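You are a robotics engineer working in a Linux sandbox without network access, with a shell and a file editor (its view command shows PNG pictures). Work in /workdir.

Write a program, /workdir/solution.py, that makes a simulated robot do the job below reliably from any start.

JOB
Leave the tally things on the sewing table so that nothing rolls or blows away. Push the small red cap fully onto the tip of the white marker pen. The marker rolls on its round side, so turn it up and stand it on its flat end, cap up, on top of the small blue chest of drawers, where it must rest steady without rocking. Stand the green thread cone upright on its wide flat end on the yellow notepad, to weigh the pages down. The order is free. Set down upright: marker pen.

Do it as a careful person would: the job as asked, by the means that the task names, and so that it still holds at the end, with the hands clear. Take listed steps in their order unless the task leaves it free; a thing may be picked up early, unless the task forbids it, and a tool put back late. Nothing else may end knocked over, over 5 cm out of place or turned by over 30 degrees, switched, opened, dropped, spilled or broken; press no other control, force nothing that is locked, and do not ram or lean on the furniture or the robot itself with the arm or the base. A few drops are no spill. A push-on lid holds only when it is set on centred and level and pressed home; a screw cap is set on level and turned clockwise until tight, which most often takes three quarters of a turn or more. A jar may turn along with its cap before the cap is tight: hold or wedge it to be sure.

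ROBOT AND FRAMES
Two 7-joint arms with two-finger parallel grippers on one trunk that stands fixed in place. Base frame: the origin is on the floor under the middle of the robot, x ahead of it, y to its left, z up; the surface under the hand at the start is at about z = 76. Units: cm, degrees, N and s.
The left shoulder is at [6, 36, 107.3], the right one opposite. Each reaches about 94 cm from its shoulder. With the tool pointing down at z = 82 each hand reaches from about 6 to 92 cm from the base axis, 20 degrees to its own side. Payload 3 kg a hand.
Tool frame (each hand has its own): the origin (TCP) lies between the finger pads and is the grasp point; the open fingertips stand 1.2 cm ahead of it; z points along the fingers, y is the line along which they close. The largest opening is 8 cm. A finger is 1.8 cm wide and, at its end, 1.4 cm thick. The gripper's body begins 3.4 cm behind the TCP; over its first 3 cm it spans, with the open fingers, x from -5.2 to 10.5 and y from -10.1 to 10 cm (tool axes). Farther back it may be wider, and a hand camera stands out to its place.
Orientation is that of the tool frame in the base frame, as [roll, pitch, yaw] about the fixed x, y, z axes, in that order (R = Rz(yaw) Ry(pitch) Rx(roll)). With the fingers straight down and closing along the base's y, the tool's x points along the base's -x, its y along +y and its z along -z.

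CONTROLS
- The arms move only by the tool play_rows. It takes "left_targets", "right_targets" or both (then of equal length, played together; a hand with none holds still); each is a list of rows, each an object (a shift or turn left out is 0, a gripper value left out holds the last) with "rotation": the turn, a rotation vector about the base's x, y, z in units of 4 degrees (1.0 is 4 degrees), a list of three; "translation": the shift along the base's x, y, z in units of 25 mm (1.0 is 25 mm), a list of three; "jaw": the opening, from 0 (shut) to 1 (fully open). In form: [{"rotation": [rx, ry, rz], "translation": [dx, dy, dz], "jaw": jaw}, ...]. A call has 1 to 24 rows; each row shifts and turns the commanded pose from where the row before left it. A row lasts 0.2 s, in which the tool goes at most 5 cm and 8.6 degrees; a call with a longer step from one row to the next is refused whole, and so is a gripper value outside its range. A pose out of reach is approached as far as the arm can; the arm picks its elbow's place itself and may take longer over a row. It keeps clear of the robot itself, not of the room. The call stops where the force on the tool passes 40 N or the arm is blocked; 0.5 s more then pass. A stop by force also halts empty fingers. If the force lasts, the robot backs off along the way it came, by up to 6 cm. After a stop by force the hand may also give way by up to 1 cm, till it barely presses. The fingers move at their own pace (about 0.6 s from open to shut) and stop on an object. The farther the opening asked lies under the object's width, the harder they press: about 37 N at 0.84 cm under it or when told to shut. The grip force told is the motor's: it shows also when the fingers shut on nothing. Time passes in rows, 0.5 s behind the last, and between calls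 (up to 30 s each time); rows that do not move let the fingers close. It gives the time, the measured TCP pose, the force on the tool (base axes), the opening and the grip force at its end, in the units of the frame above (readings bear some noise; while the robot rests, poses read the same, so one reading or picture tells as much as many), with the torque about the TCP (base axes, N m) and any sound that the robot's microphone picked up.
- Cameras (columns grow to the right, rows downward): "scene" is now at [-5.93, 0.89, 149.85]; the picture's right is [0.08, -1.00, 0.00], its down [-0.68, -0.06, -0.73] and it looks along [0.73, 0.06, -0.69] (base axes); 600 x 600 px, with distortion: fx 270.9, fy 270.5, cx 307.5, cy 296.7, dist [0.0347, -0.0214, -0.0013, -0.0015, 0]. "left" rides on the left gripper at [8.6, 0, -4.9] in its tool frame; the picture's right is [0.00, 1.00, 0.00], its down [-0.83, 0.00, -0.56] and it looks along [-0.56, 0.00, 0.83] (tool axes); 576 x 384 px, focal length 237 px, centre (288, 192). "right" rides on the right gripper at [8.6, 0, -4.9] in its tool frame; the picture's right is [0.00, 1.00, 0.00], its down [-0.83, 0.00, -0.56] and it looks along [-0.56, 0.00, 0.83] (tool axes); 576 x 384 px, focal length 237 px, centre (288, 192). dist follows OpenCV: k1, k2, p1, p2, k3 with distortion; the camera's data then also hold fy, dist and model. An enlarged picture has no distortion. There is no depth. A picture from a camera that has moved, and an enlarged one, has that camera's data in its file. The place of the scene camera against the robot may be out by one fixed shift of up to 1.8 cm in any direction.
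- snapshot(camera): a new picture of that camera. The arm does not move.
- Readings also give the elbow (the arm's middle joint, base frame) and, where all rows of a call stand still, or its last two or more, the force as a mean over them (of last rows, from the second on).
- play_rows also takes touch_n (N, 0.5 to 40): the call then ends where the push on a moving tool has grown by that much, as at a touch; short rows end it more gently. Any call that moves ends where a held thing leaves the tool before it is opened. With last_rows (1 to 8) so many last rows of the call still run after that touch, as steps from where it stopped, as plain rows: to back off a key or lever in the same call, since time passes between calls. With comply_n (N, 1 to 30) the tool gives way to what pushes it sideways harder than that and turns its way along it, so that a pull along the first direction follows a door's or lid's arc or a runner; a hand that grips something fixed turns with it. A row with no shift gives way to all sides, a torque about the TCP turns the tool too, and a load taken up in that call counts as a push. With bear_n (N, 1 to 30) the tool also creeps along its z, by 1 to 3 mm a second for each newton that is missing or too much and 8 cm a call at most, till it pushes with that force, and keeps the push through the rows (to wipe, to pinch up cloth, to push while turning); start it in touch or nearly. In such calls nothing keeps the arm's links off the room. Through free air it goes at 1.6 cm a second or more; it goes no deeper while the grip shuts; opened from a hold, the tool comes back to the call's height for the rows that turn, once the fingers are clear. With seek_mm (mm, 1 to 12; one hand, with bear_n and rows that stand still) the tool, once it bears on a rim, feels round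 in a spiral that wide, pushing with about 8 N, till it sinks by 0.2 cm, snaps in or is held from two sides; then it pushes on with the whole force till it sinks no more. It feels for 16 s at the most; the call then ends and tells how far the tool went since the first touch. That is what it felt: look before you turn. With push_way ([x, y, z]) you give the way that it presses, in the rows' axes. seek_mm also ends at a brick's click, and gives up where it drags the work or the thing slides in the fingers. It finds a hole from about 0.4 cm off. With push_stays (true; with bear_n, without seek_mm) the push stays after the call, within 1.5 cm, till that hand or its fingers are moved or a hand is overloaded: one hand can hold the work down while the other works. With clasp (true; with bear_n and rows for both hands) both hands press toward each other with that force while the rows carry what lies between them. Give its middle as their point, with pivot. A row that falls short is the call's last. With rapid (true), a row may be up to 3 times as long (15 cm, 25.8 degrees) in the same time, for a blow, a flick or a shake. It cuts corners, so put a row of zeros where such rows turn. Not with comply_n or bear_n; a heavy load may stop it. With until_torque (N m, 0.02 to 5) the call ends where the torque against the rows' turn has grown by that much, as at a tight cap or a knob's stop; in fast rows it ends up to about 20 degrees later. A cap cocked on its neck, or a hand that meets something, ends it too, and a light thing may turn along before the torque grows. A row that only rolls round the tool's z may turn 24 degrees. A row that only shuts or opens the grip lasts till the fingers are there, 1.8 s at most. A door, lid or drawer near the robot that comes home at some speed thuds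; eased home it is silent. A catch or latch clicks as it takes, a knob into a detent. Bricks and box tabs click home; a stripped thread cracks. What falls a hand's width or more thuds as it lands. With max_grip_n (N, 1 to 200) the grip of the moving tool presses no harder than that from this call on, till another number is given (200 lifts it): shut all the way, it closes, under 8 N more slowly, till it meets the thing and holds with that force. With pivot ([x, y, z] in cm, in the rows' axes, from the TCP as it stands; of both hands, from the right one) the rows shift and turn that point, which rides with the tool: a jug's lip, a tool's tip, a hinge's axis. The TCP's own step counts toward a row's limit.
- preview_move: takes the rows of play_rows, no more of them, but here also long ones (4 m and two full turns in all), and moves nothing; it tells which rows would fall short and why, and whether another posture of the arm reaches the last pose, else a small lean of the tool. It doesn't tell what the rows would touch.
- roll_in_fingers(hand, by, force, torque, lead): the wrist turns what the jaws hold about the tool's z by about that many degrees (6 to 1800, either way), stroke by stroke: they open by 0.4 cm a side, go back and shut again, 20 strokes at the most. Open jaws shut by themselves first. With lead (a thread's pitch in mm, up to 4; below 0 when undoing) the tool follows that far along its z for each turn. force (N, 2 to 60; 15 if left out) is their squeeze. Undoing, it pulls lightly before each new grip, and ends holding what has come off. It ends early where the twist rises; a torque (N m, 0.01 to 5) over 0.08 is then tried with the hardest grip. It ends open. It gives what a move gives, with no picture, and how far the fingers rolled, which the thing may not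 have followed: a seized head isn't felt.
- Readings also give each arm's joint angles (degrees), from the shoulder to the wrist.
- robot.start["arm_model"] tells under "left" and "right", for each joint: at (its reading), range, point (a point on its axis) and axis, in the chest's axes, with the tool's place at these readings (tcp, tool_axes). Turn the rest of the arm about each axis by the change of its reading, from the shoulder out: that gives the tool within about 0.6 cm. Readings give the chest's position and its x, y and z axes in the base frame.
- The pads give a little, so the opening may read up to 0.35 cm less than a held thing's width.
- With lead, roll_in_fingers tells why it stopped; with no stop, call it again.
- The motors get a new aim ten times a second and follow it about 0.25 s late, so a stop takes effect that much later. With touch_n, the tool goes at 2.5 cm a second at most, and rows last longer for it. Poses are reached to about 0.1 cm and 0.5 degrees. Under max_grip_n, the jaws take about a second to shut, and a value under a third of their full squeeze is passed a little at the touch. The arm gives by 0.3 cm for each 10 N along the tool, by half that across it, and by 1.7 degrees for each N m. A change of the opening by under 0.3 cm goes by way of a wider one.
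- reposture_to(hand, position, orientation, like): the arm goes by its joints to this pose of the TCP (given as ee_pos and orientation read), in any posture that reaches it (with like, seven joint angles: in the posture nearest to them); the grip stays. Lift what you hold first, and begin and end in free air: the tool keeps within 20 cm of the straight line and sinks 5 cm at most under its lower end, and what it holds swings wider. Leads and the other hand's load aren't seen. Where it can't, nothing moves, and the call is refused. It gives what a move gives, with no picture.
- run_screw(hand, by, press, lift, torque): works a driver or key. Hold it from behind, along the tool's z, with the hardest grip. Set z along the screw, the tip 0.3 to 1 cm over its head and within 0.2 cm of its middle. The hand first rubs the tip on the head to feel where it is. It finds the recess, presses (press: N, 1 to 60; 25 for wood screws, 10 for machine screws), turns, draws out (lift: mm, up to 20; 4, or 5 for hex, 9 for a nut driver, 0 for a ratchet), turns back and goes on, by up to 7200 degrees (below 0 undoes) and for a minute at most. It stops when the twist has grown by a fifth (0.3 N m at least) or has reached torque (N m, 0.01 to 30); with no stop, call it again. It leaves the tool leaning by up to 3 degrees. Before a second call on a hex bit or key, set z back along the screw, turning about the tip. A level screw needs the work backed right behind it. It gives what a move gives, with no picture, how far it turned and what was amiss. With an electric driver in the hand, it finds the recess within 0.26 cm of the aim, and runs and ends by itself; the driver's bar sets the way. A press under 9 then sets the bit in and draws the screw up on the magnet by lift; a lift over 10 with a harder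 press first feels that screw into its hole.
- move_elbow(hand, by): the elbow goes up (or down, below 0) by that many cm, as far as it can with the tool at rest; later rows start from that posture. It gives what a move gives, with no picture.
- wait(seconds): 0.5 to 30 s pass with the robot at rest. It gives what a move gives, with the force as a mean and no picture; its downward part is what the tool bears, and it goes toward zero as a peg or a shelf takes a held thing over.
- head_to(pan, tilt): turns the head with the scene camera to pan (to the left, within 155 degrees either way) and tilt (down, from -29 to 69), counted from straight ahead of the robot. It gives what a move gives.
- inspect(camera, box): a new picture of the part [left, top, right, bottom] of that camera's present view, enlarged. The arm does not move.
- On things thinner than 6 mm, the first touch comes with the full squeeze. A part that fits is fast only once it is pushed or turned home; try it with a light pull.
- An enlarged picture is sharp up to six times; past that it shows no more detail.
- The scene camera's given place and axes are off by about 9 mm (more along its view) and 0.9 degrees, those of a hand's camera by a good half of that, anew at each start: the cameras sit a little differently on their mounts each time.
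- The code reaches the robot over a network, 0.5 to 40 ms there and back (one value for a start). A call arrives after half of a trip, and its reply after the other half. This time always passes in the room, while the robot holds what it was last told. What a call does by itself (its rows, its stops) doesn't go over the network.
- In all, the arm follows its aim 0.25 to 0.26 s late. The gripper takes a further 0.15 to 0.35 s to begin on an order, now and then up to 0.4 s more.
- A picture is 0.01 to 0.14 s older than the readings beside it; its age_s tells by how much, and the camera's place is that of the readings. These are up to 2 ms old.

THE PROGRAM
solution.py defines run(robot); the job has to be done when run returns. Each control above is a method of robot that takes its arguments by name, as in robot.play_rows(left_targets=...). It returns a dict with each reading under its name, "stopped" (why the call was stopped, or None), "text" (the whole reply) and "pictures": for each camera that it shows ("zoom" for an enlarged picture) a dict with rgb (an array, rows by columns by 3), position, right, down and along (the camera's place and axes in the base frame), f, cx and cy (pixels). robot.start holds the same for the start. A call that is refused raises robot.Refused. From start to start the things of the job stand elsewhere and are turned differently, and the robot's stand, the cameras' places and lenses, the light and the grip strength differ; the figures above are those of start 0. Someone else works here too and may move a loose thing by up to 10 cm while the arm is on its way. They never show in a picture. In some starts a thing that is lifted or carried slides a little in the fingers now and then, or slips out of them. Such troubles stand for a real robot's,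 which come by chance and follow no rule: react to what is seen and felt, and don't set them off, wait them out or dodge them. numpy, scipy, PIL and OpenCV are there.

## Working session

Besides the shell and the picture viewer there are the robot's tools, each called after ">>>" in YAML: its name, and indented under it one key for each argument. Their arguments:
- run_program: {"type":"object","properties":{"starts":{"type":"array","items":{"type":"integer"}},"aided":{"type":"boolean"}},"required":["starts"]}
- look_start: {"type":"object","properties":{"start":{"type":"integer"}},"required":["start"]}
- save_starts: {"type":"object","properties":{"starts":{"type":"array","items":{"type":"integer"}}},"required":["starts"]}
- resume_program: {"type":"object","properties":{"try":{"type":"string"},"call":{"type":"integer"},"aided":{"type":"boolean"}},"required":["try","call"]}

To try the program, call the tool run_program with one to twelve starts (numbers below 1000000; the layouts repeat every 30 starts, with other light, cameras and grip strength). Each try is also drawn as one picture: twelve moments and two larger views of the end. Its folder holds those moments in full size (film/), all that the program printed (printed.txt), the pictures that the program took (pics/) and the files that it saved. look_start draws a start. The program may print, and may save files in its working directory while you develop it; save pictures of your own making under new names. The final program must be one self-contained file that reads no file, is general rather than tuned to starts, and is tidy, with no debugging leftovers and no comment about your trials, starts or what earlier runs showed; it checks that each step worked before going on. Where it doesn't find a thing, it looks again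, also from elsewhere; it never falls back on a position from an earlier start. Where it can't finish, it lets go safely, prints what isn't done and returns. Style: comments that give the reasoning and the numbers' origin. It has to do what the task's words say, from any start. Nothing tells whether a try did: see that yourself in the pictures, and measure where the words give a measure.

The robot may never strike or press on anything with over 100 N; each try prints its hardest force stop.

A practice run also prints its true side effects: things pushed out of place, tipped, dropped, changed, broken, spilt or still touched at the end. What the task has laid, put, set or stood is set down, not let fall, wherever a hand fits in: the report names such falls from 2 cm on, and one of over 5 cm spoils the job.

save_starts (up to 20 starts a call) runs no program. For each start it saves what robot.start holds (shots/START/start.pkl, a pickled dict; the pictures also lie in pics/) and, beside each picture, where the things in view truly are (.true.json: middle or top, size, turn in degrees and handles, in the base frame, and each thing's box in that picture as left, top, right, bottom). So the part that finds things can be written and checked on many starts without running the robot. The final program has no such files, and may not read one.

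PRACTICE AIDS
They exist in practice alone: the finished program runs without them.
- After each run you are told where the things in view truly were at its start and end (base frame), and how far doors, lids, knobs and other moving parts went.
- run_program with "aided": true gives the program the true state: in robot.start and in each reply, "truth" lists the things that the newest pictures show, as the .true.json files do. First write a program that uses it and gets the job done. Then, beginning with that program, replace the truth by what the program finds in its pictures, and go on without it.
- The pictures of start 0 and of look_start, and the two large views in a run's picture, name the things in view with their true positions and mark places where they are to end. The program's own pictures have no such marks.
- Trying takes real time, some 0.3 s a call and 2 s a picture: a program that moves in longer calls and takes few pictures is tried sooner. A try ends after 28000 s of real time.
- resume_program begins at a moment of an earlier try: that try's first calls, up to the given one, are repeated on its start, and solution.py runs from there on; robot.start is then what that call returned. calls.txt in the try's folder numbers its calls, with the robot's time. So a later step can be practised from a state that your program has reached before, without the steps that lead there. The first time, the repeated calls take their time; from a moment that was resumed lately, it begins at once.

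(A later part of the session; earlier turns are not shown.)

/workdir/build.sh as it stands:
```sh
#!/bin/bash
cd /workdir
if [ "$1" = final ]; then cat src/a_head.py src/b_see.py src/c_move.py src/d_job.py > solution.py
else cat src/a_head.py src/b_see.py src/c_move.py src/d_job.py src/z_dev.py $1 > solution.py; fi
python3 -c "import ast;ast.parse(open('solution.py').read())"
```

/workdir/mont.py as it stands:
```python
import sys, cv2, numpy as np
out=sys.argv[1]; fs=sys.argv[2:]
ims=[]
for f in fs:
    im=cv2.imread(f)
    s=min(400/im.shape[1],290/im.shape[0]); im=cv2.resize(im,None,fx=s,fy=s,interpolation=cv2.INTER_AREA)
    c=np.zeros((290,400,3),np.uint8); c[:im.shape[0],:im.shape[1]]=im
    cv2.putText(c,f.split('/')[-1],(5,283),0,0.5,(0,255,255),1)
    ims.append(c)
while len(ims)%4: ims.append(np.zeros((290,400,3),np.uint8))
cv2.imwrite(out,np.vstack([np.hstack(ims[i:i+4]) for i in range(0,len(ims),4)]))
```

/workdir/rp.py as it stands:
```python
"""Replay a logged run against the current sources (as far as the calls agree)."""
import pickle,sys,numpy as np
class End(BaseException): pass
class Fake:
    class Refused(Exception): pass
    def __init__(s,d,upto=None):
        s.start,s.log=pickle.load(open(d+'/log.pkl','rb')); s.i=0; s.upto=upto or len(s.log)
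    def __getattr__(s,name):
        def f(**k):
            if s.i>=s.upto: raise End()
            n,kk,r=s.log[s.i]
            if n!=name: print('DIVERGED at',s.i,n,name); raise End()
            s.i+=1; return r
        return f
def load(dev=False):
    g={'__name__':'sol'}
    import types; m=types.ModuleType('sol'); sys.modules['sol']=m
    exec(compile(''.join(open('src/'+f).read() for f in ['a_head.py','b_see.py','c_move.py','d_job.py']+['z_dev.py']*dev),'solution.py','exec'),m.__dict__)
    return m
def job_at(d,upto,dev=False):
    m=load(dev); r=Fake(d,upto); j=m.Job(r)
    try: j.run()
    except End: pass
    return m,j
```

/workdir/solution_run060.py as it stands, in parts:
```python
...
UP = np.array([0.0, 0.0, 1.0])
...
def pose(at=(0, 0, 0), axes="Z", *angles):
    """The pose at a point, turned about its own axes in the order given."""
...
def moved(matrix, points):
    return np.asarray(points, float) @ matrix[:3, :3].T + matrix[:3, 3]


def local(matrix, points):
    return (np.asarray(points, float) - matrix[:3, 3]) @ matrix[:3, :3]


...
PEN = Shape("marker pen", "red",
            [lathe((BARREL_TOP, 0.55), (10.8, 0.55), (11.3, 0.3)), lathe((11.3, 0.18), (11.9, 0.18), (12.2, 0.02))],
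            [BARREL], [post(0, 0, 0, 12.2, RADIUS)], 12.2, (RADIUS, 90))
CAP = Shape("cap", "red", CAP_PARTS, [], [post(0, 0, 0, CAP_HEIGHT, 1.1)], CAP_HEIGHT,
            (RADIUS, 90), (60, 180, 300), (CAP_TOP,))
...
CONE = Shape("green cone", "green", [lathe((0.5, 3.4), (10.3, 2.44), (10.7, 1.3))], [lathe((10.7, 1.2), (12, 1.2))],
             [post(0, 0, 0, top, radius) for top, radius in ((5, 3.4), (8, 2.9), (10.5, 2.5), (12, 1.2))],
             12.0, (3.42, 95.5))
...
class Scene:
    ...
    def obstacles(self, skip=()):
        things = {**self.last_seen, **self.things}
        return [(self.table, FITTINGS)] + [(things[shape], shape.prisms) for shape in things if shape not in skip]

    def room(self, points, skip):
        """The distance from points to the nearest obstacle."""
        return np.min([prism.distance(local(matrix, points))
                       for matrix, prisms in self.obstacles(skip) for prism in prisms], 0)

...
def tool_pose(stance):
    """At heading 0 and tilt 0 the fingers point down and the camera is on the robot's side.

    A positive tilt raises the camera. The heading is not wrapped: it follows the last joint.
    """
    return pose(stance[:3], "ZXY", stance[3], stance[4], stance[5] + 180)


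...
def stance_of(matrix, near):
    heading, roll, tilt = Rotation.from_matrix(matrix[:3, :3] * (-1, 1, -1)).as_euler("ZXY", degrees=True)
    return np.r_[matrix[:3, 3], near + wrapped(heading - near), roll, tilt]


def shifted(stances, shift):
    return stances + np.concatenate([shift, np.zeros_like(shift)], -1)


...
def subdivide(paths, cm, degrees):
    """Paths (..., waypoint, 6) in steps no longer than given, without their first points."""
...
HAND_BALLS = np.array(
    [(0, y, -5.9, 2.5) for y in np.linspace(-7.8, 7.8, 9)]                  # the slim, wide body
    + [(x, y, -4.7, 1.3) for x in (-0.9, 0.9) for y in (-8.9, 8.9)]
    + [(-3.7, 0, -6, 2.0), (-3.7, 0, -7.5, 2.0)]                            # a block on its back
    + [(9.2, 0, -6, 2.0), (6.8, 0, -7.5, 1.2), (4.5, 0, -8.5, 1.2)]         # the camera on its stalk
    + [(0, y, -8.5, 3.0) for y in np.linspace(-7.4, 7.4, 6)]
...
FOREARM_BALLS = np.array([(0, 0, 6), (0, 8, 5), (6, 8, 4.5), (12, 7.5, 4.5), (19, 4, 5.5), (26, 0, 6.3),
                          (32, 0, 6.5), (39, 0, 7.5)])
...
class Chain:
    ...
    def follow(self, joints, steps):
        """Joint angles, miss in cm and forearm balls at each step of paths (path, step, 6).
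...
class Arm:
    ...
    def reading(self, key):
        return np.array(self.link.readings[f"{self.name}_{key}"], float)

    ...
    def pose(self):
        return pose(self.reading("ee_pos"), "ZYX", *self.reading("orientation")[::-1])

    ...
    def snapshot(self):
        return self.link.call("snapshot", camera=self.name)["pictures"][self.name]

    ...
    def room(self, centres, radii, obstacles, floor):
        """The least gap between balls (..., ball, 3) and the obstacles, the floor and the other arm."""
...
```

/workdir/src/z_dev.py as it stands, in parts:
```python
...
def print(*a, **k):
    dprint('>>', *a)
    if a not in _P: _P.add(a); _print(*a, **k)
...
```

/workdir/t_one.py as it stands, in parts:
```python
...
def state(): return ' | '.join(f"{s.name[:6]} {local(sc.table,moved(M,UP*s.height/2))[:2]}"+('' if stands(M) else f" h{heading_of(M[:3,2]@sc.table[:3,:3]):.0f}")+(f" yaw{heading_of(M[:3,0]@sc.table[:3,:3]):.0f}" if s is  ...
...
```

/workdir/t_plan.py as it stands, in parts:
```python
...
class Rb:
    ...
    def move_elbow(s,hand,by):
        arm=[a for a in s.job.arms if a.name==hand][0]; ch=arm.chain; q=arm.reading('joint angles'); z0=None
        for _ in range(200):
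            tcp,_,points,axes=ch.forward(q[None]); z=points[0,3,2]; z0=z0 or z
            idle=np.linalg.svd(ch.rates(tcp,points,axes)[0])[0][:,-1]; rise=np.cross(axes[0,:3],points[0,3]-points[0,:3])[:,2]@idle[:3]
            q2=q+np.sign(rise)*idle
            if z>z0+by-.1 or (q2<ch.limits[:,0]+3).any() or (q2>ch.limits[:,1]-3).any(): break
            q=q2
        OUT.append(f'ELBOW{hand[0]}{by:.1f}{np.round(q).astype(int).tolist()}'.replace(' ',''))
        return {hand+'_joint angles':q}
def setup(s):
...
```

>>> run_program:
  starts: [3059,3060,3061,3062,3063,3064,3065,3066,3067,3068,3069,3070]

```text
start 3059: the program ran to its end; ended at 191 s after 135 calls; force stops 0; side effects: none; picture: runs/060_start3059/film.png
truly, at the start (base frame, cm): marker pen middle [61.8, 25.9, 76.9], turned 124.0 degrees; small parts chest middle [80.5, 18.0, 82.1], turned -85.0 degrees; green thread cone middle [57.0, -36.2, 82.0], turned 30.0 degrees; tally pad middle [89.4, -31.9, 76.4], turned -6.0 degrees; marker cap middle [58.0, 14.8, 78.3], turned -180.0 degrees; red thread cone middle [73.5, -9.0, 89.0], turned -180.0 degrees; upper parts drawer middle [80.6, 17.3, 83.7], slid to 0.0 (shut 0.0, open 11.0); handwheel middle [88.3, 14.5, 96.2], turned to 0.0 degrees (shut 0.0, open 360.0)
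truly, at the end (base frame, cm): marker pen middle [80.4, 18.6, 94.3], turned -77.0 degrees; small parts chest middle [80.5, 18.0, 82.1], turned -85.0 degrees; green thread cone middle [89.3, -33.0, 82.8], turned -30.0 degrees; tally pad middle [89.4, -31.9, 76.4], turned -6.0 degrees; red thread cone middle [73.5, -9.0, 89.0], turned -180.0 degrees; marker cap middle [80.5, 18.6, 99.3], turned -111.0 degrees; upper parts drawer middle [80.6, 17.3, 83.7], slid to 0.0 (shut 0.0, open 11.0)
truly, parts that move: upper parts drawer slides from 0 (shut) to 110 (open) mm: 0 at the start, 0 to 0 on the way, 0 at the end; handwheel turns from 0 (shut) to 360 (open) degrees: 0 at the start, 0 to 0 on the way, 0 at the end; lower parts drawer slides from 0 (shut) to 110 (open) mm: 0 at the start, 0 to 0 on the way, 0 at the end; reverse lever turns from 0 (shut) to 25 (open) degrees: -0 at the start, -0 to -0 on the way, -0 at the end; stitch length dial turns from -105 (shut) to 105 (open) degrees: -15 at the start, -15 to -15 on the way, -15 at the end; power switch turns from -40 (shut) to 40 (open) degrees: 40 at the start, 40 to 40 on the way, 40 at the end; speed dial turns from -90 (shut) to 90 (open) degrees: 0 at the start, 0 to 0 on the way, 0 at the end
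Done.

start 3060: the program ran to its end; ended at 403 s after 278 calls; force stops 0; side effects: none; picture: runs/060_start3060/film.png
truly, at the start (base frame, cm): marker pen middle [61.9, 25.9, 76.9], turned 124.0 degrees; small parts chest middle [79.3, 28.1, 82.1], turned -99.0 degrees; green thread cone middle [54.9, -26.2, 82.0], turned -90.0 degrees; tally pad middle [77.0, -28.2, 76.4], turned 179.0 degrees; red thread cone middle [73.5, -9.0, 89.0], turned 180.0 degrees; marker cap middle [58.0, 14.8, 78.3], turned 180.0 degrees; upper parts drawer middle [79.2, 27.3, 83.7], slid to 0.0 (shut 0.0, open 11.0); spare presser foot middle [75.8, 26.6, 78.1], turned -99.0 degrees; lower parts drawer middle [79.2, 27.3, 77.9], slid to 0.0 (shut 0.0, open 11.0); handwheel middle [88.3, 14.5, 96.2], turned to 0.0 degrees (shut 0.0, open 360.0)
truly, at the end (base frame, cm): marker pen middle [79.6, 28.1, 94.3], turned 153.0 degrees; small parts chest middle [79.3, 28.1, 82.1], turned -99.0 degrees; green thread cone middle [76.7, -27.5, 82.8], turned -117.0 degrees; tally pad middle [77.0, -28.2, 76.4], turned 179.0 degrees; red thread cone middle [73.5, -9.0, 89.0], turned 180.0 degrees; marker cap middle [79.6, 28.0, 99.3], turned 180.0 degrees; upper parts drawer middle [79.2, 27.3, 83.7], slid to 0.0 (shut 0.0, open 11.0); lower parts drawer middle [79.2, 27.3, 77.9], slid to 0.0 (shut 0.0, open 11.0); handwheel middle [88.3, 14.5, 96.2], turned to 0.0 degrees (shut 0.0, open 360.0)
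truly, parts that move: upper parts drawer slides from 0 (shut) to 110 (open) mm: 0 at the start, 0 to 0 on the way, 0 at the end; lower parts drawer slides from 0 (shut) to 110 (open) mm: 0 at the start, 0 to 0 on the way, 0 at the end; handwheel turns from 0 (shut) to 360 (open) degrees: 0 at the start, 0 to 0 on the way, 0 at the end; bobbin winder latch turns from -35 (shut) to 10 (open) degrees: -35 at the start, -35 to -35 on the way, -35 at the end; reverse lever turns from 0 (shut) to 25 (open) degrees: -0 at the start, -0 to -0 on the way, -0 at the end; stitch length dial turns from -105 (shut) to 105 (open) degrees: -15 at the start, -15 to -15 on the way, -15 at the end; speed dial turns from -90 (shut) to 90 (open) degrees: 0 at the start, 0 to 0 on the way, 0 at the end
Setback: the marker pen is out of sight, and a search needs empty hands.
Setback: no hand can take the marker pen where it has to go.
Done.

start 3061: the program ran to its end; ended at 184 s after 135 calls; force stops 0; side effects: none; picture: runs/060_start3061/film.png
truly, at the start (base frame, cm): marker pen middle [61.9, 30.9, 76.9], turned 124.0 degrees; small parts chest middle [78.5, 12.6, 82.1], turned 126.0 degrees; green thread cone middle [55.0, -27.3, 82.0], turned -87.0 degrees; tally pad middle [81.7, -22.1, 76.4], turned -177.0 degrees; marker cap middle [58.0, 19.8, 78.3], turned 180.0 degrees; red thread cone middle [73.5, -4.0, 89.0], turned 180.0 degrees; upper parts drawer middle [78.1, 13.2, 83.7], slid to 0.0 (shut 0.0, open 11.0); lower parts drawer middle [78.1, 13.2, 77.9], slid to 0.0 (shut 0.0, open 11.0); handwheel middle [88.3, 19.5, 96.2], turned to 0.0 degrees (shut 0.0, open 360.0); bobbin winder latch middle [93.3, 16.9, 102.0], turned to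 -35.0 degrees (shut -35.0, open 10.0)
truly, at the end (base frame, cm): marker pen middle [78.3, 13.3, 94.3], turned -83.0 degrees; small parts chest middle [78.5, 12.6, 82.1], turned 126.0 degrees; green thread cone middle [81.5, -21.3, 82.8], turned -144.0 degrees; tally pad middle [81.7, -22.1, 76.4], turned -177.0 degrees; marker cap middle [78.4, 13.2, 99.3], turned -127.0 degrees; red thread cone middle [73.5, -4.0, 89.0], turned 180.0 degrees; upper parts drawer middle [78.1, 13.2, 83.7], slid to 0.0 (shut 0.0, open 11.0); handwheel middle [88.3, 19.5, 96.2], turned to 0.0 degrees (shut 0.0, open 360.0); lower parts drawer middle [78.1, 13.2, 77.9], slid to 0.0 (shut 0.0, open 11.0); bobbin winder latch middle [93.3, 16.9, 102.0], turned to -35.0 degrees (shut -35.0, open 10.0)
truly, parts that move: upper parts drawer slides from 0 (shut) to 110 (open) mm: 0 at the start, 0 to 0 on the way, 0 at the end; lower parts drawer slides from 0 (shut) to 110 (open) mm: 0 at the start, 0 to 0 on the way, 0 at the end; handwheel turns from 0 (shut) to 360 (open) degrees: 0 at the start, 0 to 0 on the way, 0 at the end; bobbin winder latch turns from -35 (shut) to 10 (open) degrees: -35 at the start, -35 to -35 on the way, -35 at the end; reverse lever turns from 0 (shut) to 25 (open) degrees: -0 at the start, -0 to -0 on the way, -0 at the end; stitch length dial turns from -105 (shut) to 105 (open) degrees: -15 at the start, -15 to -15 on the way, -15 at the end; bobbin winder spindle turns from 0 (shut) to 360 (open) degrees: 0 at the start, 0 to 0 on the way, 0 at the end; speed dial turns from -90 (shut) to 90 (open) degrees: 0 at the start, 0 to 0 on the way, 0 at the end
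Setback: the green cone slid to the fingertips.
Done.

start 3062: the program ran to its end; ended at 190 s after 132 calls; force stops 0; side effects: none; picture: runs/060_start3062/film.png
truly, at the start (base frame, cm): marker pen middle [66.8, 25.9, 76.9], turned 124.0 degrees; small parts chest middle [83.1, 5.2, 82.1], turned -179.0 degrees; green thread cone middle [62.7, -40.8, 82.0], turned -163.0 degrees; tally pad middle [94.3, -33.2, 76.4], turned -175.0 degrees; marker cap middle [63.0, 14.8, 78.3], turned -180.0 degrees; handwheel middle [93.3, 14.5, 96.2], turned to 0.0 degrees (shut 0.0, open 360.0); upper parts drawer middle [82.4, 5.2, 83.7], slid to 0.0 (shut 0.0, open 11.0); red thread cone middle [78.5, -9.0, 89.0], turned -180.0 degrees; bobbin winder latch middle [98.3, 11.9, 102.0], turned to -35.0 degrees (shut -35.0, open 10.0); lower parts drawer middle [82.4, 5.2, 77.9], slid to 0.0 (shut 0.0, open 11.0); stitch length dial middle [101.5, 20.7, 92.8], turned to -15.0 degrees (shut -105.0, open 105.0); reverse lever middle [101.2, 21.1, 86.8], turned to -0.0 degrees (shut 0.0, open 25.0)
truly, at the end (base frame, cm): marker pen middle [83.0, 5.0, 94.3], turned -70.0 degrees; small parts chest middle [83.1, 5.2, 82.1], turned -179.0 degrees; green thread cone middle [94.2, -31.9, 82.8], turned 152.0 degrees; tally pad middle [94.3, -33.2, 76.4], turned -175.0 degrees; marker cap middle [83.1, 4.9, 99.3], turned -138.0 degrees; handwheel middle [93.3, 14.5, 96.2], turned to 0.0 degrees (shut 0.0, open 360.0); bobbin winder latch middle [98.3, 11.9, 102.0], turned to -35.0 degrees (shut -35.0, open 10.0); upper parts drawer middle [82.4, 5.2, 83.7], slid to 0.0 (shut 0.0, open 11.0); red thread cone middle [78.5, -9.0, 89.0], turned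 -180.0 degrees; bobbin winder spindle middle [101.5, 12.4, 101.4], turned to 0.0 degrees (shut 0.0, open 360.0); stitch length dial middle [101.5, 20.7, 92.8], turned to -15.0 degrees (shut -105.0, open 105.0); lower parts drawer middle [82.4, 5.2, 77.9], slid to 0.0 (shut 0.0, open 11.0); reverse lever middle [101.2, 21.1, 86.8], turned to -0.0 degrees (shut 0.0, open 25.0)
truly, parts that move: handwheel turns from 0 (shut) to 360 (open) degrees: 0 at the start, 0 to 0 on the way, 0 at the end; upper parts drawer slides from 0 (shut) to 110 (open) mm: 0 at the start, 0 to 0 on the way, 0 at the end; bobbin winder latch turns from -35 (shut) to 10 (open) degrees: -35 at the start, -35 to -35 on the way, -35 at the end; lower parts drawer slides from 0 (shut) to 110 (open) mm: 0 at the start, 0 to 0 on the way, 0 at the end; stitch length dial turns from -105 (shut) to 105 (open) degrees: -15 at the start, -15 to -15 on the way, -15 at the end; reverse lever turns from 0 (shut) to 25 (open) degrees: -0 at the start, -0 to -0 on the way, -0 at the end; bobbin winder spindle turns from 0 (shut) to 360 (open) degrees: 0 at the start, 0 to 0 on the way, 0 at the end; needle lamp switch turns from -40 (shut) to 40 (open) degrees: -40 at the start, -40 to -40 on the way, -40 at the end
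Done.

start 3063: the program ran to its end; ended at 196 s after 140 calls; force stops 0; side effects: none; picture: runs/060_start3063/film.png
truly, at the start (base frame, cm): marker pen middle [61.9, 35.9, 76.9], turned 124.0 degrees; small parts chest middle [79.4, 24.6, 82.1], turned 80.0 degrees; green thread cone middle [59.2, -25.9, 82.0], turned 170.0 degrees; tally pad middle [78.5, -18.4, 76.4], turned 13.0 degrees; marker cap middle [58.0, 24.8, 78.3], turned 180.0 degrees; red thread cone middle [73.5, 1.0, 89.0], turned 180.0 degrees; upper parts drawer middle [79.5, 25.3, 83.7], slid to 0.0 (shut 0.0, open 11.0); handwheel middle [88.3, 24.5, 96.2], turned to 0.0 degrees (shut 0.0, open 360.0); bobbin winder latch middle [93.3, 21.9, 102.0], turned to -35.0 degrees (shut -35.0, open 10.0)
truly, at the end (base frame, cm): marker pen middle [79.2, 24.2, 94.3], turned -94.0 degrees; small parts chest middle [79.4, 24.6, 82.1], turned 80.0 degrees; green thread cone middle [78.9, -19.1, 82.8], turned 125.0 degrees; tally pad middle [78.5, -18.4, 76.4], turned 13.0 degrees; marker cap middle [79.3, 24.1, 99.3], turned -127.0 degrees; red thread cone middle [73.5, 1.0, 89.0], turned 180.0 degrees; upper parts drawer middle [79.5, 25.3, 83.7], slid to 0.0 (shut 0.0, open 11.0); handwheel middle [88.3, 24.5, 96.2], turned to 0.0 degrees (shut 0.0, open 360.0); bobbin winder latch middle [93.3, 21.9, 102.0], turned to -35.0 degrees (shut -35.0, open 10.0)
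truly, parts that move: upper parts drawer slides from 0 (shut) to 110 (open) mm: 0 at the start, 0 to 0 on the way, 0 at the end; handwheel turns from 0 (shut) to 360 (open) degrees: 0 at the start, 0 to 0 on the way, 0 at the end; bobbin winder latch turns from -35 (shut) to 10 (open) degrees: -35 at the start, -35 to -35 on the way, -35 at the end; bobbin winder spindle turns from 0 (shut) to 360 (open) degrees: 0 at the start, 0 to 0 on the way, 0 at the end; reverse lever turns from 0 (shut) to 25 (open) degrees: -0 at the start, -0 to -0 on the way, -0 at the end; stitch length dial turns from -105 (shut) to 105 (open) degrees: -15 at the start, -15 to -15 on the way, -15 at the end; lower parts drawer slides from 0 (shut) to 110 (open) mm: 0 at the start, 0 to 0 on the way, 0 at the end; speed dial turns from -90 (shut) to 90 (open) degrees: 0 at the start, 0 to 0 on the way, 0 at the end
Done.

start 3064: the program ran to its end; ended at 214 s after 148 calls; force stops 0; side effects: none; picture: runs/060_start3064/film.png
truly, at the start (base frame, cm): marker pen middle [61.9, 30.9, 76.9], turned 124.0 degrees; small parts chest middle [81.9, 20.8, 82.1], turned -96.0 degrees; green thread cone middle [56.0, -16.7, 82.0], turned 17.0 degrees; tally pad middle [75.3, -28.9, 76.4], turned 5.0 degrees; red thread cone middle [73.5, -4.0, 89.0], turned 180.0 degrees; marker cap middle [58.0, 19.8, 78.3], turned 180.0 degrees; handwheel middle [88.3, 19.5, 96.2], turned to 0.0 degrees (shut 0.0, open 360.0); upper parts drawer middle [81.8, 20.0, 83.7], slid to 0.0 (shut 0.0, open 11.0); lower parts drawer middle [81.8, 20.0, 77.9], slid to 0.0 (shut 0.0, open 11.0); stitch length dial middle [96.5, 25.6, 92.8], turned to -15.0 degrees (shut -105.0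, open 105.0)
truly, at the end (base frame, cm): marker pen middle [81.5, 20.6, 94.3], turned -100.0 degrees; small parts chest middle [81.9, 20.8, 82.1], turned -96.0 degrees; green thread cone middle [75.3, -29.9, 82.8], turned -28.0 degrees; tally pad middle [75.3, -28.9, 76.4], turned 5.0 degrees; marker cap middle [81.7, 20.6, 99.3], turned -90.0 degrees; red thread cone middle [73.5, -4.0, 89.0], turned 180.0 degrees; handwheel middle [88.3, 19.5, 96.2], turned to 0.0 degrees (shut 0.0, open 360.0); speed dial middle [93.9, 23.5, 103.7], turned to 0.0 degrees (shut -90.0, open 90.0); upper parts drawer middle [81.8, 20.0, 83.7], slid to 0.0 (shut 0.0, open 11.0); bobbin winder latch middle [93.3, 16.9, 102.0], turned to -35.0 degrees (shut -35.0, open 10.0)
truly, parts that move: handwheel turns from 0 (shut) to 360 (open) degrees: 0 at the start, 0 to 0 on the way, 0 at the end; upper parts drawer slides from 0 (shut) to 110 (open) mm: 0 at the start, 0 to 0 on the way, 0 at the end; lower parts drawer slides from 0 (shut) to 110 (open) mm: 0 at the start, 0 to 0 on the way, 0 at the end; stitch length dial turns from -105 (shut) to 105 (open) degrees: -15 at the start, -15 to -15 on the way, -15 at the end; reverse lever turns from 0 (shut) to 25 (open) degrees: -0 at the start, -0 to -0 on the way, -0 at the end; power switch turns from -40 (shut) to 40 (open) degrees: 40 at the start, 40 to 40 on the way, 40 at the end; bobbin winder latch turns from -35 (shut) to 10 (open) degrees: -35 at the start, -35 to -35 on the way, -35 at the end; speed dial turns from -90 (shut) to 90 (open) degrees: 0 at the start, 0 to 0 on the way, 0 at the end
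Setback: the marker pen is no longer in the fingers.
Done.

start 3065: the program ran to its end; ended at 185 s after 135 calls; force stops 0; side effects: none; picture: runs/060_start3065/film.png
truly, at the start (base frame, cm): marker pen middle [61.9, 25.9, 76.9], turned 124.0 degrees; small parts chest middle [70.5, 8.1, 82.1], turned -1.0 degrees; green thread cone middle [60.0, -22.6, 82.0], turned -90.0 degrees; tally pad middle [85.7, -32.7, 76.4], turned 71.0 degrees; marker cap middle [58.0, 14.8, 78.3], turned 180.0 degrees; red thread cone middle [73.5, -9.0, 89.0], turned 180.0 degrees; handwheel middle [88.3, 14.5, 96.2], turned to 0.0 degrees (shut 0.0, open 360.0); bobbin winder latch middle [93.3, 11.9, 102.0], turned to -35.0 degrees (shut -35.0, open 10.0); stitch length dial middle [96.5, 20.6, 92.8], turned to -15.0 degrees (shut -105.0, open 105.0); reverse lever middle [96.3, 21.0, 86.8], turned to -0.0 degrees (shut 0.0, open 25.0)
truly, at the end (base frame, cm): marker pen middle [70.3, 8.0, 94.3], turned -106.0 degrees; small parts chest middle [70.5, 8.1, 82.1], turned -1.0 degrees; green thread cone middle [86.6, -33.0, 82.8], turned -153.0 degrees; tally pad middle [85.7, -32.7, 76.4], turned 71.0 degrees; marker cap middle [70.3, 7.9, 99.3], turned 157.0 degrees; red thread cone middle [73.5, -9.0, 89.0], turned 180.0 degrees; handwheel middle [88.3, 14.5, 96.2], turned to 0.0 degrees (shut 0.0, open 360.0); bobbin winder latch middle [93.3, 11.9, 102.0], turned to -35.0 degrees (shut -35.0, open 10.0); stitch length dial middle [96.5, 20.6, 92.8], turned to -15.0 degrees (shut -105.0, open 105.0); reverse lever middle [96.3, 21.0, 86.8], turned to -0.0 degrees (shut 0.0, open 25.0)
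truly, parts that move: handwheel turns from 0 (shut) to 360 (open) degrees: 0 at the start, 0 to 0 on the way, 0 at the end; bobbin winder latch turns from -35 (shut) to 10 (open) degrees: -35 at the start, -35 to -35 on the way, -35 at the end; stitch length dial turns from -105 (shut) to 105 (open) degrees: -15 at the start, -15 to -15 on the way, -15 at the end; reverse lever turns from 0 (shut) to 25 (open) degrees: -0 at the start, -0 to -0 on the way, -0 at the end; lower parts drawer slides from 0 (shut) to 110 (open) mm: 0 at the start, 0 to 0 on the way, 0 at the end; upper parts drawer slides from 0 (shut) to 110 (open) mm: 0 at the start, 0 to 0 on the way, 0 at the end
Done.

start 3066: the program ran to its end; ended at 186 s after 130 calls; force stops 0; side effects: none; picture: runs/060_start3066/film.png
truly, at the start (base frame, cm): marker pen middle [66.8, 25.9, 76.9], turned 124.0 degrees; small parts chest middle [82.9, 10.3, 82.1], turned 5.0 degrees; green thread cone middle [62.8, -33.6, 82.0], turned -168.0 degrees; tally pad middle [86.7, -31.6, 76.4], turned 180.0 degrees; marker cap middle [63.0, 14.8, 78.3], turned -180.0 degrees; red thread cone middle [78.5, -9.0, 89.0], turned -180.0 degrees; handwheel middle [93.3, 14.5, 96.2], turned to 0.0 degrees (shut 0.0, open 360.0); bobbin winder latch middle [98.3, 11.9, 102.0], turned to -35.0 degrees (shut -35.0, open 10.0)
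truly, at the end (base frame, cm): marker pen middle [83.1, 10.7, 94.3], turned -49.0 degrees; small parts chest middle [82.9, 10.3, 82.1], turned 5.0 degrees; green thread cone middle [86.7, -30.3, 82.8], turned 161.0 degrees; tally pad middle [86.7, -31.6, 76.4], turned 180.0 degrees; marker cap middle [83.3, 10.5, 99.3], turned -129.0 degrees; handwheel middle [93.3, 14.5, 96.2], turned to 0.0 degrees (shut 0.0, open 360.0); red thread cone middle [78.5, -9.0, 89.0], turned -180.0 degrees; bobbin winder latch middle [98.3, 11.9, 102.0], turned to -35.0 degrees (shut -35.0, open 10.0)
truly, parts that move: handwheel turns from 0 (shut) to 360 (open) degrees: 0 at the start, 0 to 0 on the way, 0 at the end; bobbin winder latch turns from -35 (shut) to 10 (open) degrees: -35 at the start, -35 to -35 on the way, -35 at the end; lower parts drawer slides from 0 (shut) to 110 (open) mm: 0 at the start, 0 to 0 on the way, 0 at the end; reverse lever turns from 0 (shut) to 25 (open) degrees: -0 at the start, -0 to -0 on the way, -0 at the end; stitch length dial turns from -105 (shut) to 105 (open) degrees: -15 at the start, -15 to -15 on the way, -15 at the end; bobbin winder spindle turns from 0 (shut) to 360 (open) degrees: 0 at the start, 0 to 0 on the way, 0 at the end
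Done.

start 3067: the program ran to its end; ended at 244 s after 173 calls; force stops 0; side effects: none; picture: runs/060_start3067/film.png
truly, at the start (base frame, cm): marker pen middle [61.9, 25.9, 76.9], turned 124.0 degrees; small parts chest middle [80.4, 26.8, 82.1], turned -19.0 degrees; green thread cone middle [55.3, -21.8, 82.0], turned -85.0 degrees; tally pad middle [77.4, -36.1, 76.4], turned 98.0 degrees; handwheel middle [88.3, 14.5, 96.2], turned to 0.0 degrees (shut 0.0, open 360.0); marker cap middle [58.0, 14.8, 78.3], turned 180.0 degrees; speed dial middle [93.9, 18.5, 103.7], turned to 0.0 degrees (shut -90.0, open 90.0); bobbin winder latch middle [93.3, 11.9, 102.0], turned to -35.0 degrees (shut -35.0, open 10.0); stitch length dial middle [96.5, 20.6, 92.8], turned to -15.0 degrees (shut -105.0, open 105.0); red thread cone middle [73.5, -9.0, 89.0], turned 180.0 degrees; reverse lever middle [96.3, 21.0, 86.8], turned to -0.0 degrees (shut 0.0, open 25.0)
truly, at the end (base frame, cm): marker pen middle [80.4, 26.3, 94.3], turned -63.0 degrees; small parts chest middle [80.4, 26.8, 82.1], turned -19.0 degrees; green thread cone middle [78.5, -35.9, 82.8], turned -130.0 degrees; tally pad middle [77.4, -36.1, 76.4], turned 98.0 degrees; marker cap middle [80.3, 26.2, 99.3], turned 128.0 degrees; handwheel middle [88.3, 14.5, 96.2], turned to 0.0 degrees (shut 0.0, open 360.0); bobbin winder latch middle [93.3, 11.9, 102.0], turned to -35.0 degrees (shut -35.0, open 10.0); stitch length dial middle [96.5, 20.6, 92.8], turned to -15.0 degrees (shut -105.0, open 105.0); red thread cone middle [73.5, -9.0, 89.0], turned 180.0 degrees; reverse lever middle [96.3, 21.0, 86.8], turned to -0.0 degrees (shut 0.0, open 25.0)
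truly, parts that move: handwheel turns from 0 (shut) to 360 (open) degrees: 0 at the start, 0 to 0 on the way, 0 at the end; speed dial turns from -90 (shut) to 90 (open) degrees: 0 at the start, 0 to 0 on the way, 0 at the end; bobbin winder latch turns from -35 (shut) to 10 (open) degrees: -35 at the start, -35 to -35 on the way, -35 at the end; stitch length dial turns from -105 (shut) to 105 (open) degrees: -15 at the start, -15 to -15 on the way, -15 at the end; reverse lever turns from 0 (shut) to 25 (open) degrees: -0 at the start, -0 to -0 on the way, -0 at the end; lower parts drawer slides from 0 (shut) to 110 (open) mm: 0 at the start, 0 to 0 on the way, 0 at the end; upper parts drawer slides from 0 (shut) to 110 (open) mm: 0 at the start, 0 to 0 on the way, 0 at the end
Setback: the marker pen is no longer in the fingers.
Done.

start 3068: the program ran to its end; ended at 197 s after 140 calls; force stops 0; side effects: none; picture: runs/060_start3068/film.png
truly, at the start (base frame, cm): marker pen middle [61.9, 30.9, 76.9], turned 124.0 degrees; small parts chest middle [75.6, 13.1, 82.1], turned -67.0 degrees; green thread cone middle [58.7, -22.5, 82.0], turned 165.0 degrees; tally pad middle [78.3, -21.9, 76.4], turned 174.0 degrees; red thread cone middle [73.5, -4.0, 89.0], turned 180.0 degrees; marker cap middle [58.0, 19.8, 78.3], turned 180.0 degrees; handwheel middle [88.3, 19.5, 96.2], turned to 0.0 degrees (shut 0.0, open 360.0); upper parts drawer middle [75.9, 12.4, 83.7], slid to 0.0 (shut 0.0, open 11.0); bobbin winder latch middle [93.3, 16.9, 102.0], turned to -35.0 degrees (shut -35.0, open 10.0); lower parts drawer middle [75.9, 12.4, 77.9], slid to 0.0 (shut 0.0, open 11.0); stitch length dial middle [96.5, 25.6, 92.8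], turned to -15.0 degrees (shut -105.0, open 105.0); reverse lever middle [96.3, 26.0, 86.8], turned to -0.0 degrees (shut 0.0, open 25.0)
truly, at the end (base frame, cm): marker pen middle [75.4, 13.1, 94.3], turned -176.0 degrees; small parts chest middle [75.6, 13.1, 82.1], turned -67.0 degrees; green thread cone middle [77.8, -20.6, 82.8], turned 120.0 degrees; tally pad middle [78.3, -21.9, 76.4], turned 174.0 degrees; marker cap middle [75.5, 12.9, 99.3], turned -143.0 degrees; red thread cone middle [73.5, -4.0, 89.0], turned 180.0 degrees; handwheel middle [88.3, 19.5, 96.2], turned to 0.0 degrees (shut 0.0, open 360.0); speed dial middle [93.9, 23.5, 103.7], turned to 0.0 degrees (shut -90.0, open 90.0); upper parts drawer middle [75.9, 12.4, 83.7], slid to 0.0 (shut 0.0, open 11.0); bobbin winder latch middle [93.3, 16.9, 102.0], turned to -35.0 degrees (shut -35.0, open 10.0); bobbin winder spindle middle [96.5, 17.4, 101.4], turned to 0.0 degrees (shut 0.0, open 360.0); lower parts drawer middle [75.9, 12.4, 77.9], slid to 0.0 (shut 0.0, open 11.0); stitch length dial middle [96.5, 25.6, 92.8], turned to -15.0 degrees (shut -105.0, open 105.0)
truly, parts that move: handwheel turns from 0 (shut) to 360 (open) degrees: 0 at the start, 0 to 0 on the way, 0 at the end; upper parts drawer slides from 0 (shut) to 110 (open) mm: 0 at the start, 0 to 0 on the way, 0 at the end; bobbin winder latch turns from -35 (shut) to 10 (open) degrees: -35 at the start, -35 to -35 on the way, -35 at the end; lower parts drawer slides from 0 (shut) to 110 (open) mm: 0 at the start, 0 to 0 on the way, 0 at the end; stitch length dial turns from -105 (shut) to 105 (open) degrees: -15 at the start, -15 to -15 on the way, -15 at the end; reverse lever turns from 0 (shut) to 25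 (open) degrees: -0 at the start, -0 to -0 on the way, -0 at the end; bobbin winder spindle turns from 0 (shut) to 360 (open) degrees: 0 at the start, 0 to 0 on the way, 0 at the end; power switch turns from -40 (shut) to 40 (open) degrees: 40 at the start, 40 to 40 on the way, 40 at the end
Setback: the marker pen has been moved.
Done.

start 3069: the program ran to its end; ended at 181 s after 129 calls; force stops 0; side effects: none; picture: runs/060_start3069/film.png
truly, at the start (base frame, cm): marker pen middle [66.9, 30.9, 76.9], turned 124.0 degrees; small parts chest middle [85.0, 15.0, 82.1], turned -16.0 degrees; green thread cone middle [63.2, -25.9, 82.0], turned 117.0 degrees; tally pad middle [84.0, -24.2, 76.4], turned 16.0 degrees; red thread cone middle [78.5, -4.0, 89.0], turned 180.0 degrees; marker cap middle [63.0, 19.8, 78.3], turned 180.0 degrees; handwheel middle [93.3, 19.5, 96.2], turned to 0.0 degrees (shut 0.0, open 360.0)
truly, at the end (base frame, cm): marker pen middle [85.0, 14.9, 94.3], turned -75.0 degrees; small parts chest middle [85.0, 15.0, 82.1], turned -16.0 degrees; green thread cone middle [84.4, -25.4, 82.8], turned 71.0 degrees; tally pad middle [84.0, -24.2, 76.4], turned 16.0 degrees; red thread cone middle [78.5, -4.0, 89.0], turned 180.0 degrees; marker cap middle [85.2, 14.8, 99.3], turned -106.0 degrees; handwheel middle [93.3, 19.5, 96.2], turned to 0.0 degrees (shut 0.0, open 360.0)
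truly, parts that move: handwheel turns from 0 (shut) to 360 (open) degrees: 0 at the start, 0 to 0 on the way, 0 at the end; reverse lever turns from 0 (shut) to 25 (open) degrees: -0 at the start, -0 to -0 on the way, -0 at the end; stitch length dial turns from -105 (shut) to 105 (open) degrees: -15 at the start, -15 to -15 on the way, -15 at the end; bobbin winder latch turns from -35 (shut) to 10 (open) degrees: -35 at the start, -35 to -35 on the way, -35 at the end; speed dial turns from -90 (shut) to 90 (open) degrees: 0 at the start, 0 to 0 on the way, 0 at the end
Done.

start 3070: the program ran to its end; ended at 186 s after 132 calls; force stops 0; side effects: none; picture: runs/060_start3070/film.png
truly, at the start (base frame, cm): marker pen middle [66.8, 30.9, 76.9], turned 124.0 degrees; small parts chest middle [83.9, 12.3, 82.1], turned 8.0 degrees; green thread cone middle [60.7, -22.1, 82.0], turned 121.0 degrees; tally pad middle [91.4, -25.0, 76.4], turned -81.0 degrees; marker cap middle [63.0, 19.8, 78.3], turned -180.0 degrees; red thread cone middle [78.5, -4.0, 89.0], turned -180.0 degrees; handwheel middle [93.3, 19.5, 96.2], turned to 0.0 degrees (shut 0.0, open 360.0); bobbin winder latch middle [98.3, 16.9, 102.0], turned to -35.0 degrees (shut -35.0, open 10.0); stitch length dial middle [101.5, 25.7, 92.8], turned to -15.0 degrees (shut -105.0, open 105.0); reverse lever middle [101.2, 26.1, 86.8], turned to -0.0 degrees (shut 0.0, open 25.0)
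truly, at the end (base frame, cm): marker pen middle [84.0, 12.4, 94.3], turned -46.0 degrees; small parts chest middle [83.9, 12.3, 82.1], turned 8.0 degrees; green thread cone middle [89.7, -24.9, 82.8], turned 46.0 degrees; tally pad middle [91.4, -25.0, 76.4], turned -81.0 degrees; marker cap middle [84.1, 12.3, 99.3], turned -125.0 degrees; handwheel middle [93.3, 19.5, 96.2], turned to 0.0 degrees (shut 0.0, open 360.0); red thread cone middle [78.5, -4.0, 89.0], turned -180.0 degrees; bobbin winder latch middle [98.3, 16.9, 102.0], turned to -35.0 degrees (shut -35.0, open 10.0); stitch length dial middle [101.5, 25.7, 92.8], turned to -15.0 degrees (shut -105.0, open 105.0)
truly, parts that move: handwheel turns from 0 (shut) to 360 (open) degrees: 0 at the start, 0 to 0 on the way, 0 at the end; bobbin winder latch turns from -35 (shut) to 10 (open) degrees: -35 at the start, -35 to -35 on the way, -35 at the end; stitch length dial turns from -105 (shut) to 105 (open) degrees: -15 at the start, -15 to -15 on the way, -15 at the end; reverse lever turns from 0 (shut) to 25 (open) degrees: -0 at the start, -0 to -0 on the way, -0 at the end; upper parts drawer slides from 0 (shut) to 110 (open) mm: 0 at the start, 0 to 0 on the way, 0 at the end; lower parts drawer slides from 0 (shut) to 110 (open) mm: 0 at the start, 0 to 0 on the way, 0 at the end; speed dial turns from -90 (shut) to 90 (open) degrees: 0 at the start, 0 to 0 on the way, 0 at the end
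Done.
```

```bash
cd /workdir/runs && for s in 3060 3064 3067; do ls 060_start$s/pics | grep png | sed 's/.png//; s/_zoom/z/; s/_left/L/; s/_right/R/' | tr '\n' ' '; echo; done; sed -n 88,150p 060_start3060/calls.txt | sed 's/ s play_rows/p/; s/ s snapshot/S/; s/ s inspect/I/' | tr '\n' ';'
```

```text
000L 000R 000_scene 001z 002z 005R 006z 008R 009z 012z 015z 023z 039z 040R 050R 051z 054R 056L 057z 060z 063z 067z 086z 087L 095L 096z 099L 100z 103z 105z 110z 120z 122L 123z 130z 133L 134z 137L 138z 139z 140z 148z 149L 150z 158z 159L 166L 167z 172L 173z 174z 175z 177L 178z 179z 180z 183L 184z 186z 220L 221z 225L 226z 228z 230z 234z 252z 253L 259L 260z 264L 265z 267z 269z 273z 282z 284L 285z 296z 306z 307L 313L 314z 316L 
000L 000R 000_scene 001z 002z 003z 004z 007R 008z 010z 013z 021z 040z 041R 052R 053z 056R 059L 060z 063z 065z 070z 077L 078z 080L 081z 084z 086z 091z 104z 105L 112L 113z 117L 118z 121L 122z 124z 127z 131z 140z 143L 144z 156z 165z 166L 173L 174z 176L 
000L 000R 000_scene 001z 002z 005R 006z 008z 011z 019z 043z 044R 053R 054z 058R 061L 062z 064z 067z 071z 082L 083z 086L 087z 090z 092z 097z 118z 119L 126L 127z 130L 131z 133z 136z 140z 149z 151L 152z 166z 169L 170z 182z 191z 192L 199L 200z 204L 
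88 122.8p;89 124.3p;90 125.5p;91 125.5I;92 127.5p;93 128.7p;94 129.8p;95 131.0p;96 132.1p;97 133.3p;98 134.4p;99 135.3p;100 135.4I;101 137.6p;102 137.6S;103 137.7I;104 139.3p;105 142.5p;106 143.3p;107 145.0p;108 146.5p;109 146.6I;110 149.0p;111 149.0S;112 149.2I;113 151.9p;114 153.1p;115 153.1S;116 153.3I;117 153.6I;118 153.6I;119 156.3p;120 157.4p;121 158.6p;122 159.7p;123 160.9p;124 161.6p;125 161.7I;126 161.8S;127 161.9I;128 164.2p;129 165.3p;130 166.5p;131 167.6p;132 168.8p;133 169.9p;134 169.9I;135 170.1S;136 170.9p;137 174.6p;138 176.1p;139 177.7p;140 179.6p;141 179.6S;142 179.7I;143 182.1 s move_elbow;144 188.6p;145 190.0p;146 190.0S;147 190.7I;148 191.0I;149 191.2I;150 193.6p;
```

```bash
cd /workdir/runs/060_start3060/pics && python3 /workdir/mont.py /tmp/m1.png 110_zoom.png 120_zoom.png 122_left.png 123_zoom.png 130_zoom.png 133_left.png 137_left.png 166_left.png ../../060_start3064/pics/070_zoom.png ../../060_start3064/pics/077_left.png ../../060_start3067/pics/071_zoom.png ../../060_start3067/pics/082_left.png
```

```text
(no output)
```

View /tmp/m1.png

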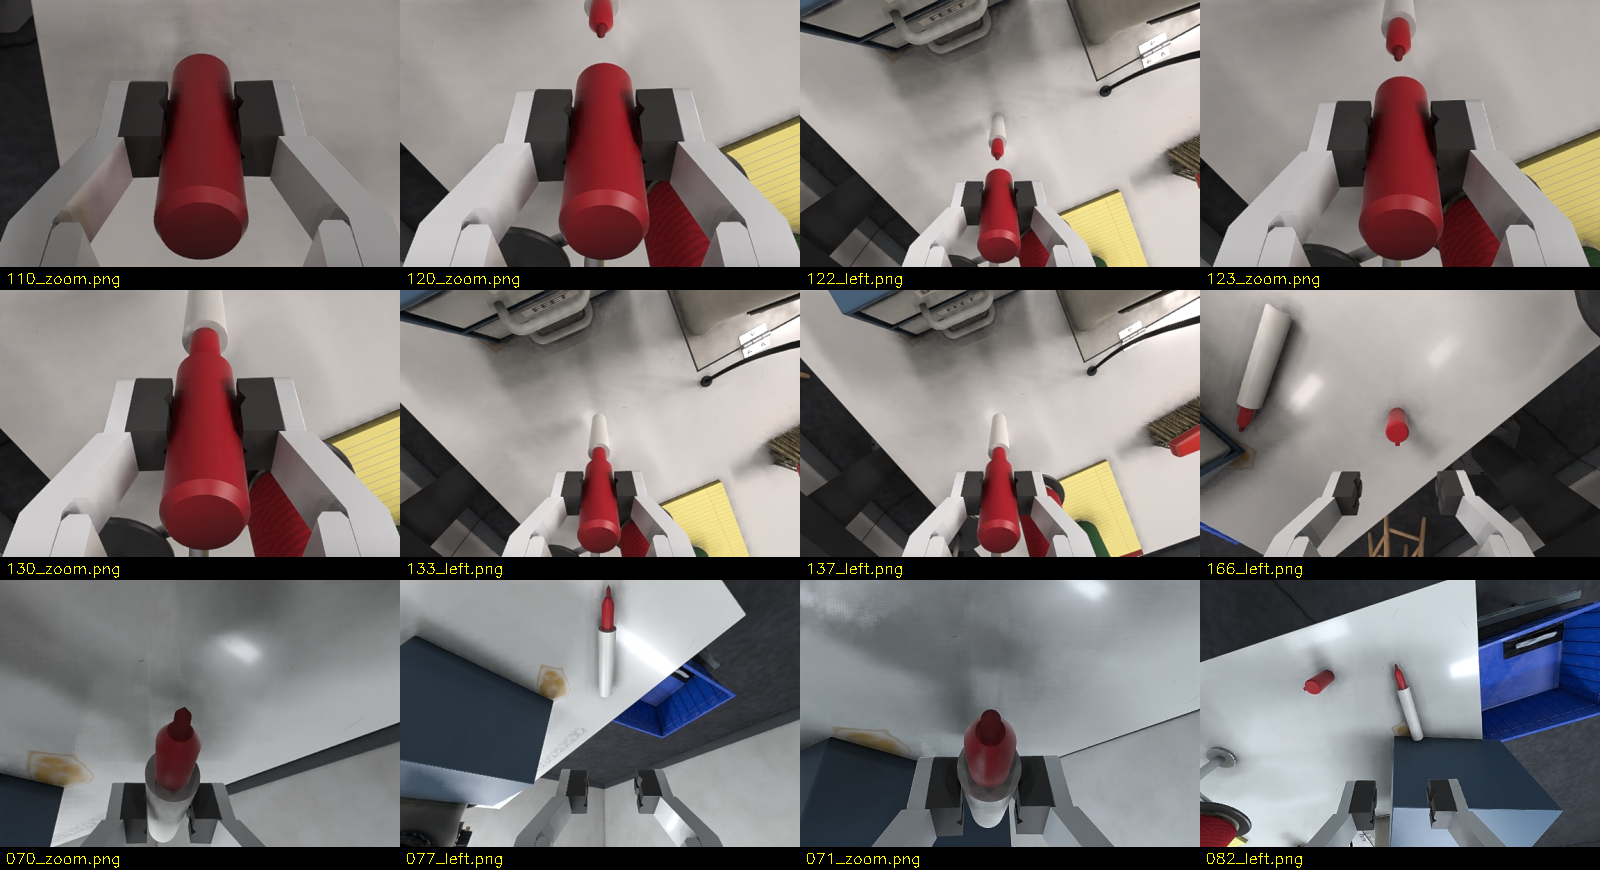

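```bash
cd /workdir && cat > solution.py <<'EOF'
import numpy as np, pickle
def run(robot):
    def show(t, r):
        th = {x['name']: x for x in robot.snapshot(camera='left').get('truth') or []}
        print(t, r['left_ee_pos'], r['left_orientation'], r.get('left_mean force'), r.get('stopped') and 'STOP', [(n[7:], th[n]['centre'], th[n].get('tilt')) for n in ('marker pen', 'marker cap') if n in th])
    show('start', robot.start); pickle.dump(robot.start, open('state.pkl', 'wb'))
    show('up', robot.play_rows(left_targets=[{'translation': [0, 0, .22]}]))
EOF
```

```text
(no output)
```

>>> resume_program:
  try: "060_start3060"
  call: 105
  aided: true

```text
start 3060: the program ran to its end; ended at 143 s after 3 calls; force stops 0; side effects: marker/cap is still touched; marker does not stay where it was left; picture: runs/061_start3060/film.png
truly, at the start (base frame, cm): marker pen middle [61.9, 25.9, 76.9], turned 124.0 degrees; small parts chest middle [79.3, 28.1, 82.1], turned -99.0 degrees; green thread cone middle [54.9, -26.2, 82.0], turned -90.0 degrees; tally pad middle [77.0, -28.2, 76.4], turned 179.0 degrees; red thread cone middle [73.5, -9.0, 89.0], turned 180.0 degrees; marker cap middle [58.0, 14.8, 78.3], turned 180.0 degrees; upper parts drawer middle [79.2, 27.3, 83.7], slid to 0.0 (shut 0.0, open 11.0); spare presser foot middle [75.8, 26.6, 78.1], turned -99.0 degrees; lower parts drawer middle [79.2, 27.3, 77.9], slid to 0.0 (shut 0.0, open 11.0); handwheel middle [88.3, 14.5, 96.2], turned to 0.0 degrees (shut 0.0, open 360.0)
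truly, at the end (base frame, cm): marker pen middle [76.2, 7.3, 82.9], turned -33.0 degrees; small parts chest middle [79.3, 28.1, 82.1], turned -99.0 degrees; green thread cone middle [76.7, -27.5, 82.8], turned -117.0 degrees; tally pad middle [77.0, -28.2, 76.4], turned 179.0 degrees; marker cap middle [76.2, 7.1, 90.1], turned 150.0 degrees; red thread cone middle [73.5, -9.0, 89.0], turned 180.0 degrees; upper parts drawer middle [79.2, 27.3, 83.7], slid to 0.0 (shut 0.0, open 11.0); lower parts drawer middle [79.2, 27.3, 77.9], slid to 0.0 (shut 0.0, open 11.0); speed dial middle [93.9, 18.5, 103.7], turned to 0.0 degrees (shut -90.0, open 90.0); hand brush middle [110.0, -12.0, 79.9], turned -176.0 degrees
truly, parts that move: upper parts drawer slides from 0 (shut) to 110 (open) mm: 0 at the start, 0 to 0 on the way, 0 at the end; lower parts drawer slides from 0 (shut) to 110 (open) mm: 0 at the start, 0 to 0 on the way, 0 at the end; handwheel turns from 0 (shut) to 360 (open) degrees: 0 at the start, 0 to 0 on the way, 0 at the end; bobbin winder latch turns from -35 (shut) to 10 (open) degrees: -35 at the start, -35 to -35 on the way, -35 at the end; reverse lever turns from 0 (shut) to 25 (open) degrees: -0 at the start, -0 to -0 on the way, -0 at the end; stitch length dial turns from -105 (shut) to 105 (open) degrees: -15 at the start, -15 to -15 on the way, -15 at the end; speed dial turns from -90 (shut) to 90 (open) degrees: 0 at the start, 0 to 0 on the way, 0 at the end
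start [76.24, 7.27, 89.58] [179.9, -14.7, 60.1] None STOP [('pen', [76.2, 7.3, 82.3], 0), ('cap', [76.2, 7.1, 89.6], 0)]
up [76.24, 7.27, 90.14] [179.9, -14.7, 60.1] None None [('pen', [76.2, 7.3, 82.9], 0), ('cap', [76.2, 7.1, 90.1], 0)]
```

```bash
cd /workdir && ./build.sh final; cat > t_3060.py <<'EOF'
from t_plan import *
import glob
np.set_printoptions(precision=1,suppress=True,linewidth=200)
st=pickle.load(open(glob.glob('runs/*_start3060/state.pkl')[0],'rb'))
j=setup(0); arm=j.arms[0]; j.link.readings.update({k:v for k,v in st.items() if k[:5] in('left_','right')})
j.scene.things[CONE]=pose((76.7,-27.5,76.8)); del j.scene.things[CAP]
arm.aim=stance_of(arm.pose,0); print(arm.aim,arm.reading('joint angles'))
mouth=arm.aim[:3]-UP*2.5; hm=local(arm.pose,mouth); obs=j.scene.obstacles(skip=(PEN,))
for lean in (0,22,15,8,-8,-15,-22):
    s=arm.aim+(0,0,0,0,0,lean); s=shifted(s,mouth+UP*.5-moved(tool_pose(s),hm))
    steps=subdivide(np.array([[arm.aim,s]]),1.2,7); q,miss,fa=arm.chain.follow(arm.reading('joint angles')[None],steps)
    print(lean,'hand',arm.room(moved(tool_pose(s),HAND_BALLS[:,:3]),HAND_BALLS[:,3],obs,76).round(1),'fore',arm.room(fa[0,-1],FOREARM_BALLS[:,2],obs,76).round(1),q[0,-1],miss.max().round(2))
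EOF
OMP_NUM_THREADS=1 python3 t_3060.py
```

```text
[  76.2    7.3   89.6 -119.9    0.1   14.7] [  7.8  52.5  26.9  69.6 -39.8  65.6 -76.7]
0 hand 5.0 fore 6.8 [  7.8  52.2  27.   69.5 -39.7  66.  -76.9] 0.0
22 hand -3.7 fore 4.5 [ 19.6  52.4  17.3  68.8 -54.2  71.6 -65.6] 0.0
15 hand -0.8 fore 5.5 [ 15.8  51.8  20.3  69.5 -49.7  69.2 -68.9] 0.0
8 hand 2.4 fore 5.9 [ 12.   51.7  23.4  69.7 -45.1  67.4 -72.5] 0.0
-8 hand 3.8 fore 8.1 [  3.8  53.4  30.6  68.6 -34.2  65.5 -81.5] 0.0
-15 hand 2.5 fore 9.4 [  0.5  55.   33.7  67.4 -29.5  65.8 -85.4] 0.0
-22 hand 1.1 fore 11.0 [ -2.4  57.1  36.6  65.6 -25.   66.7 -89.3] 0.0
```

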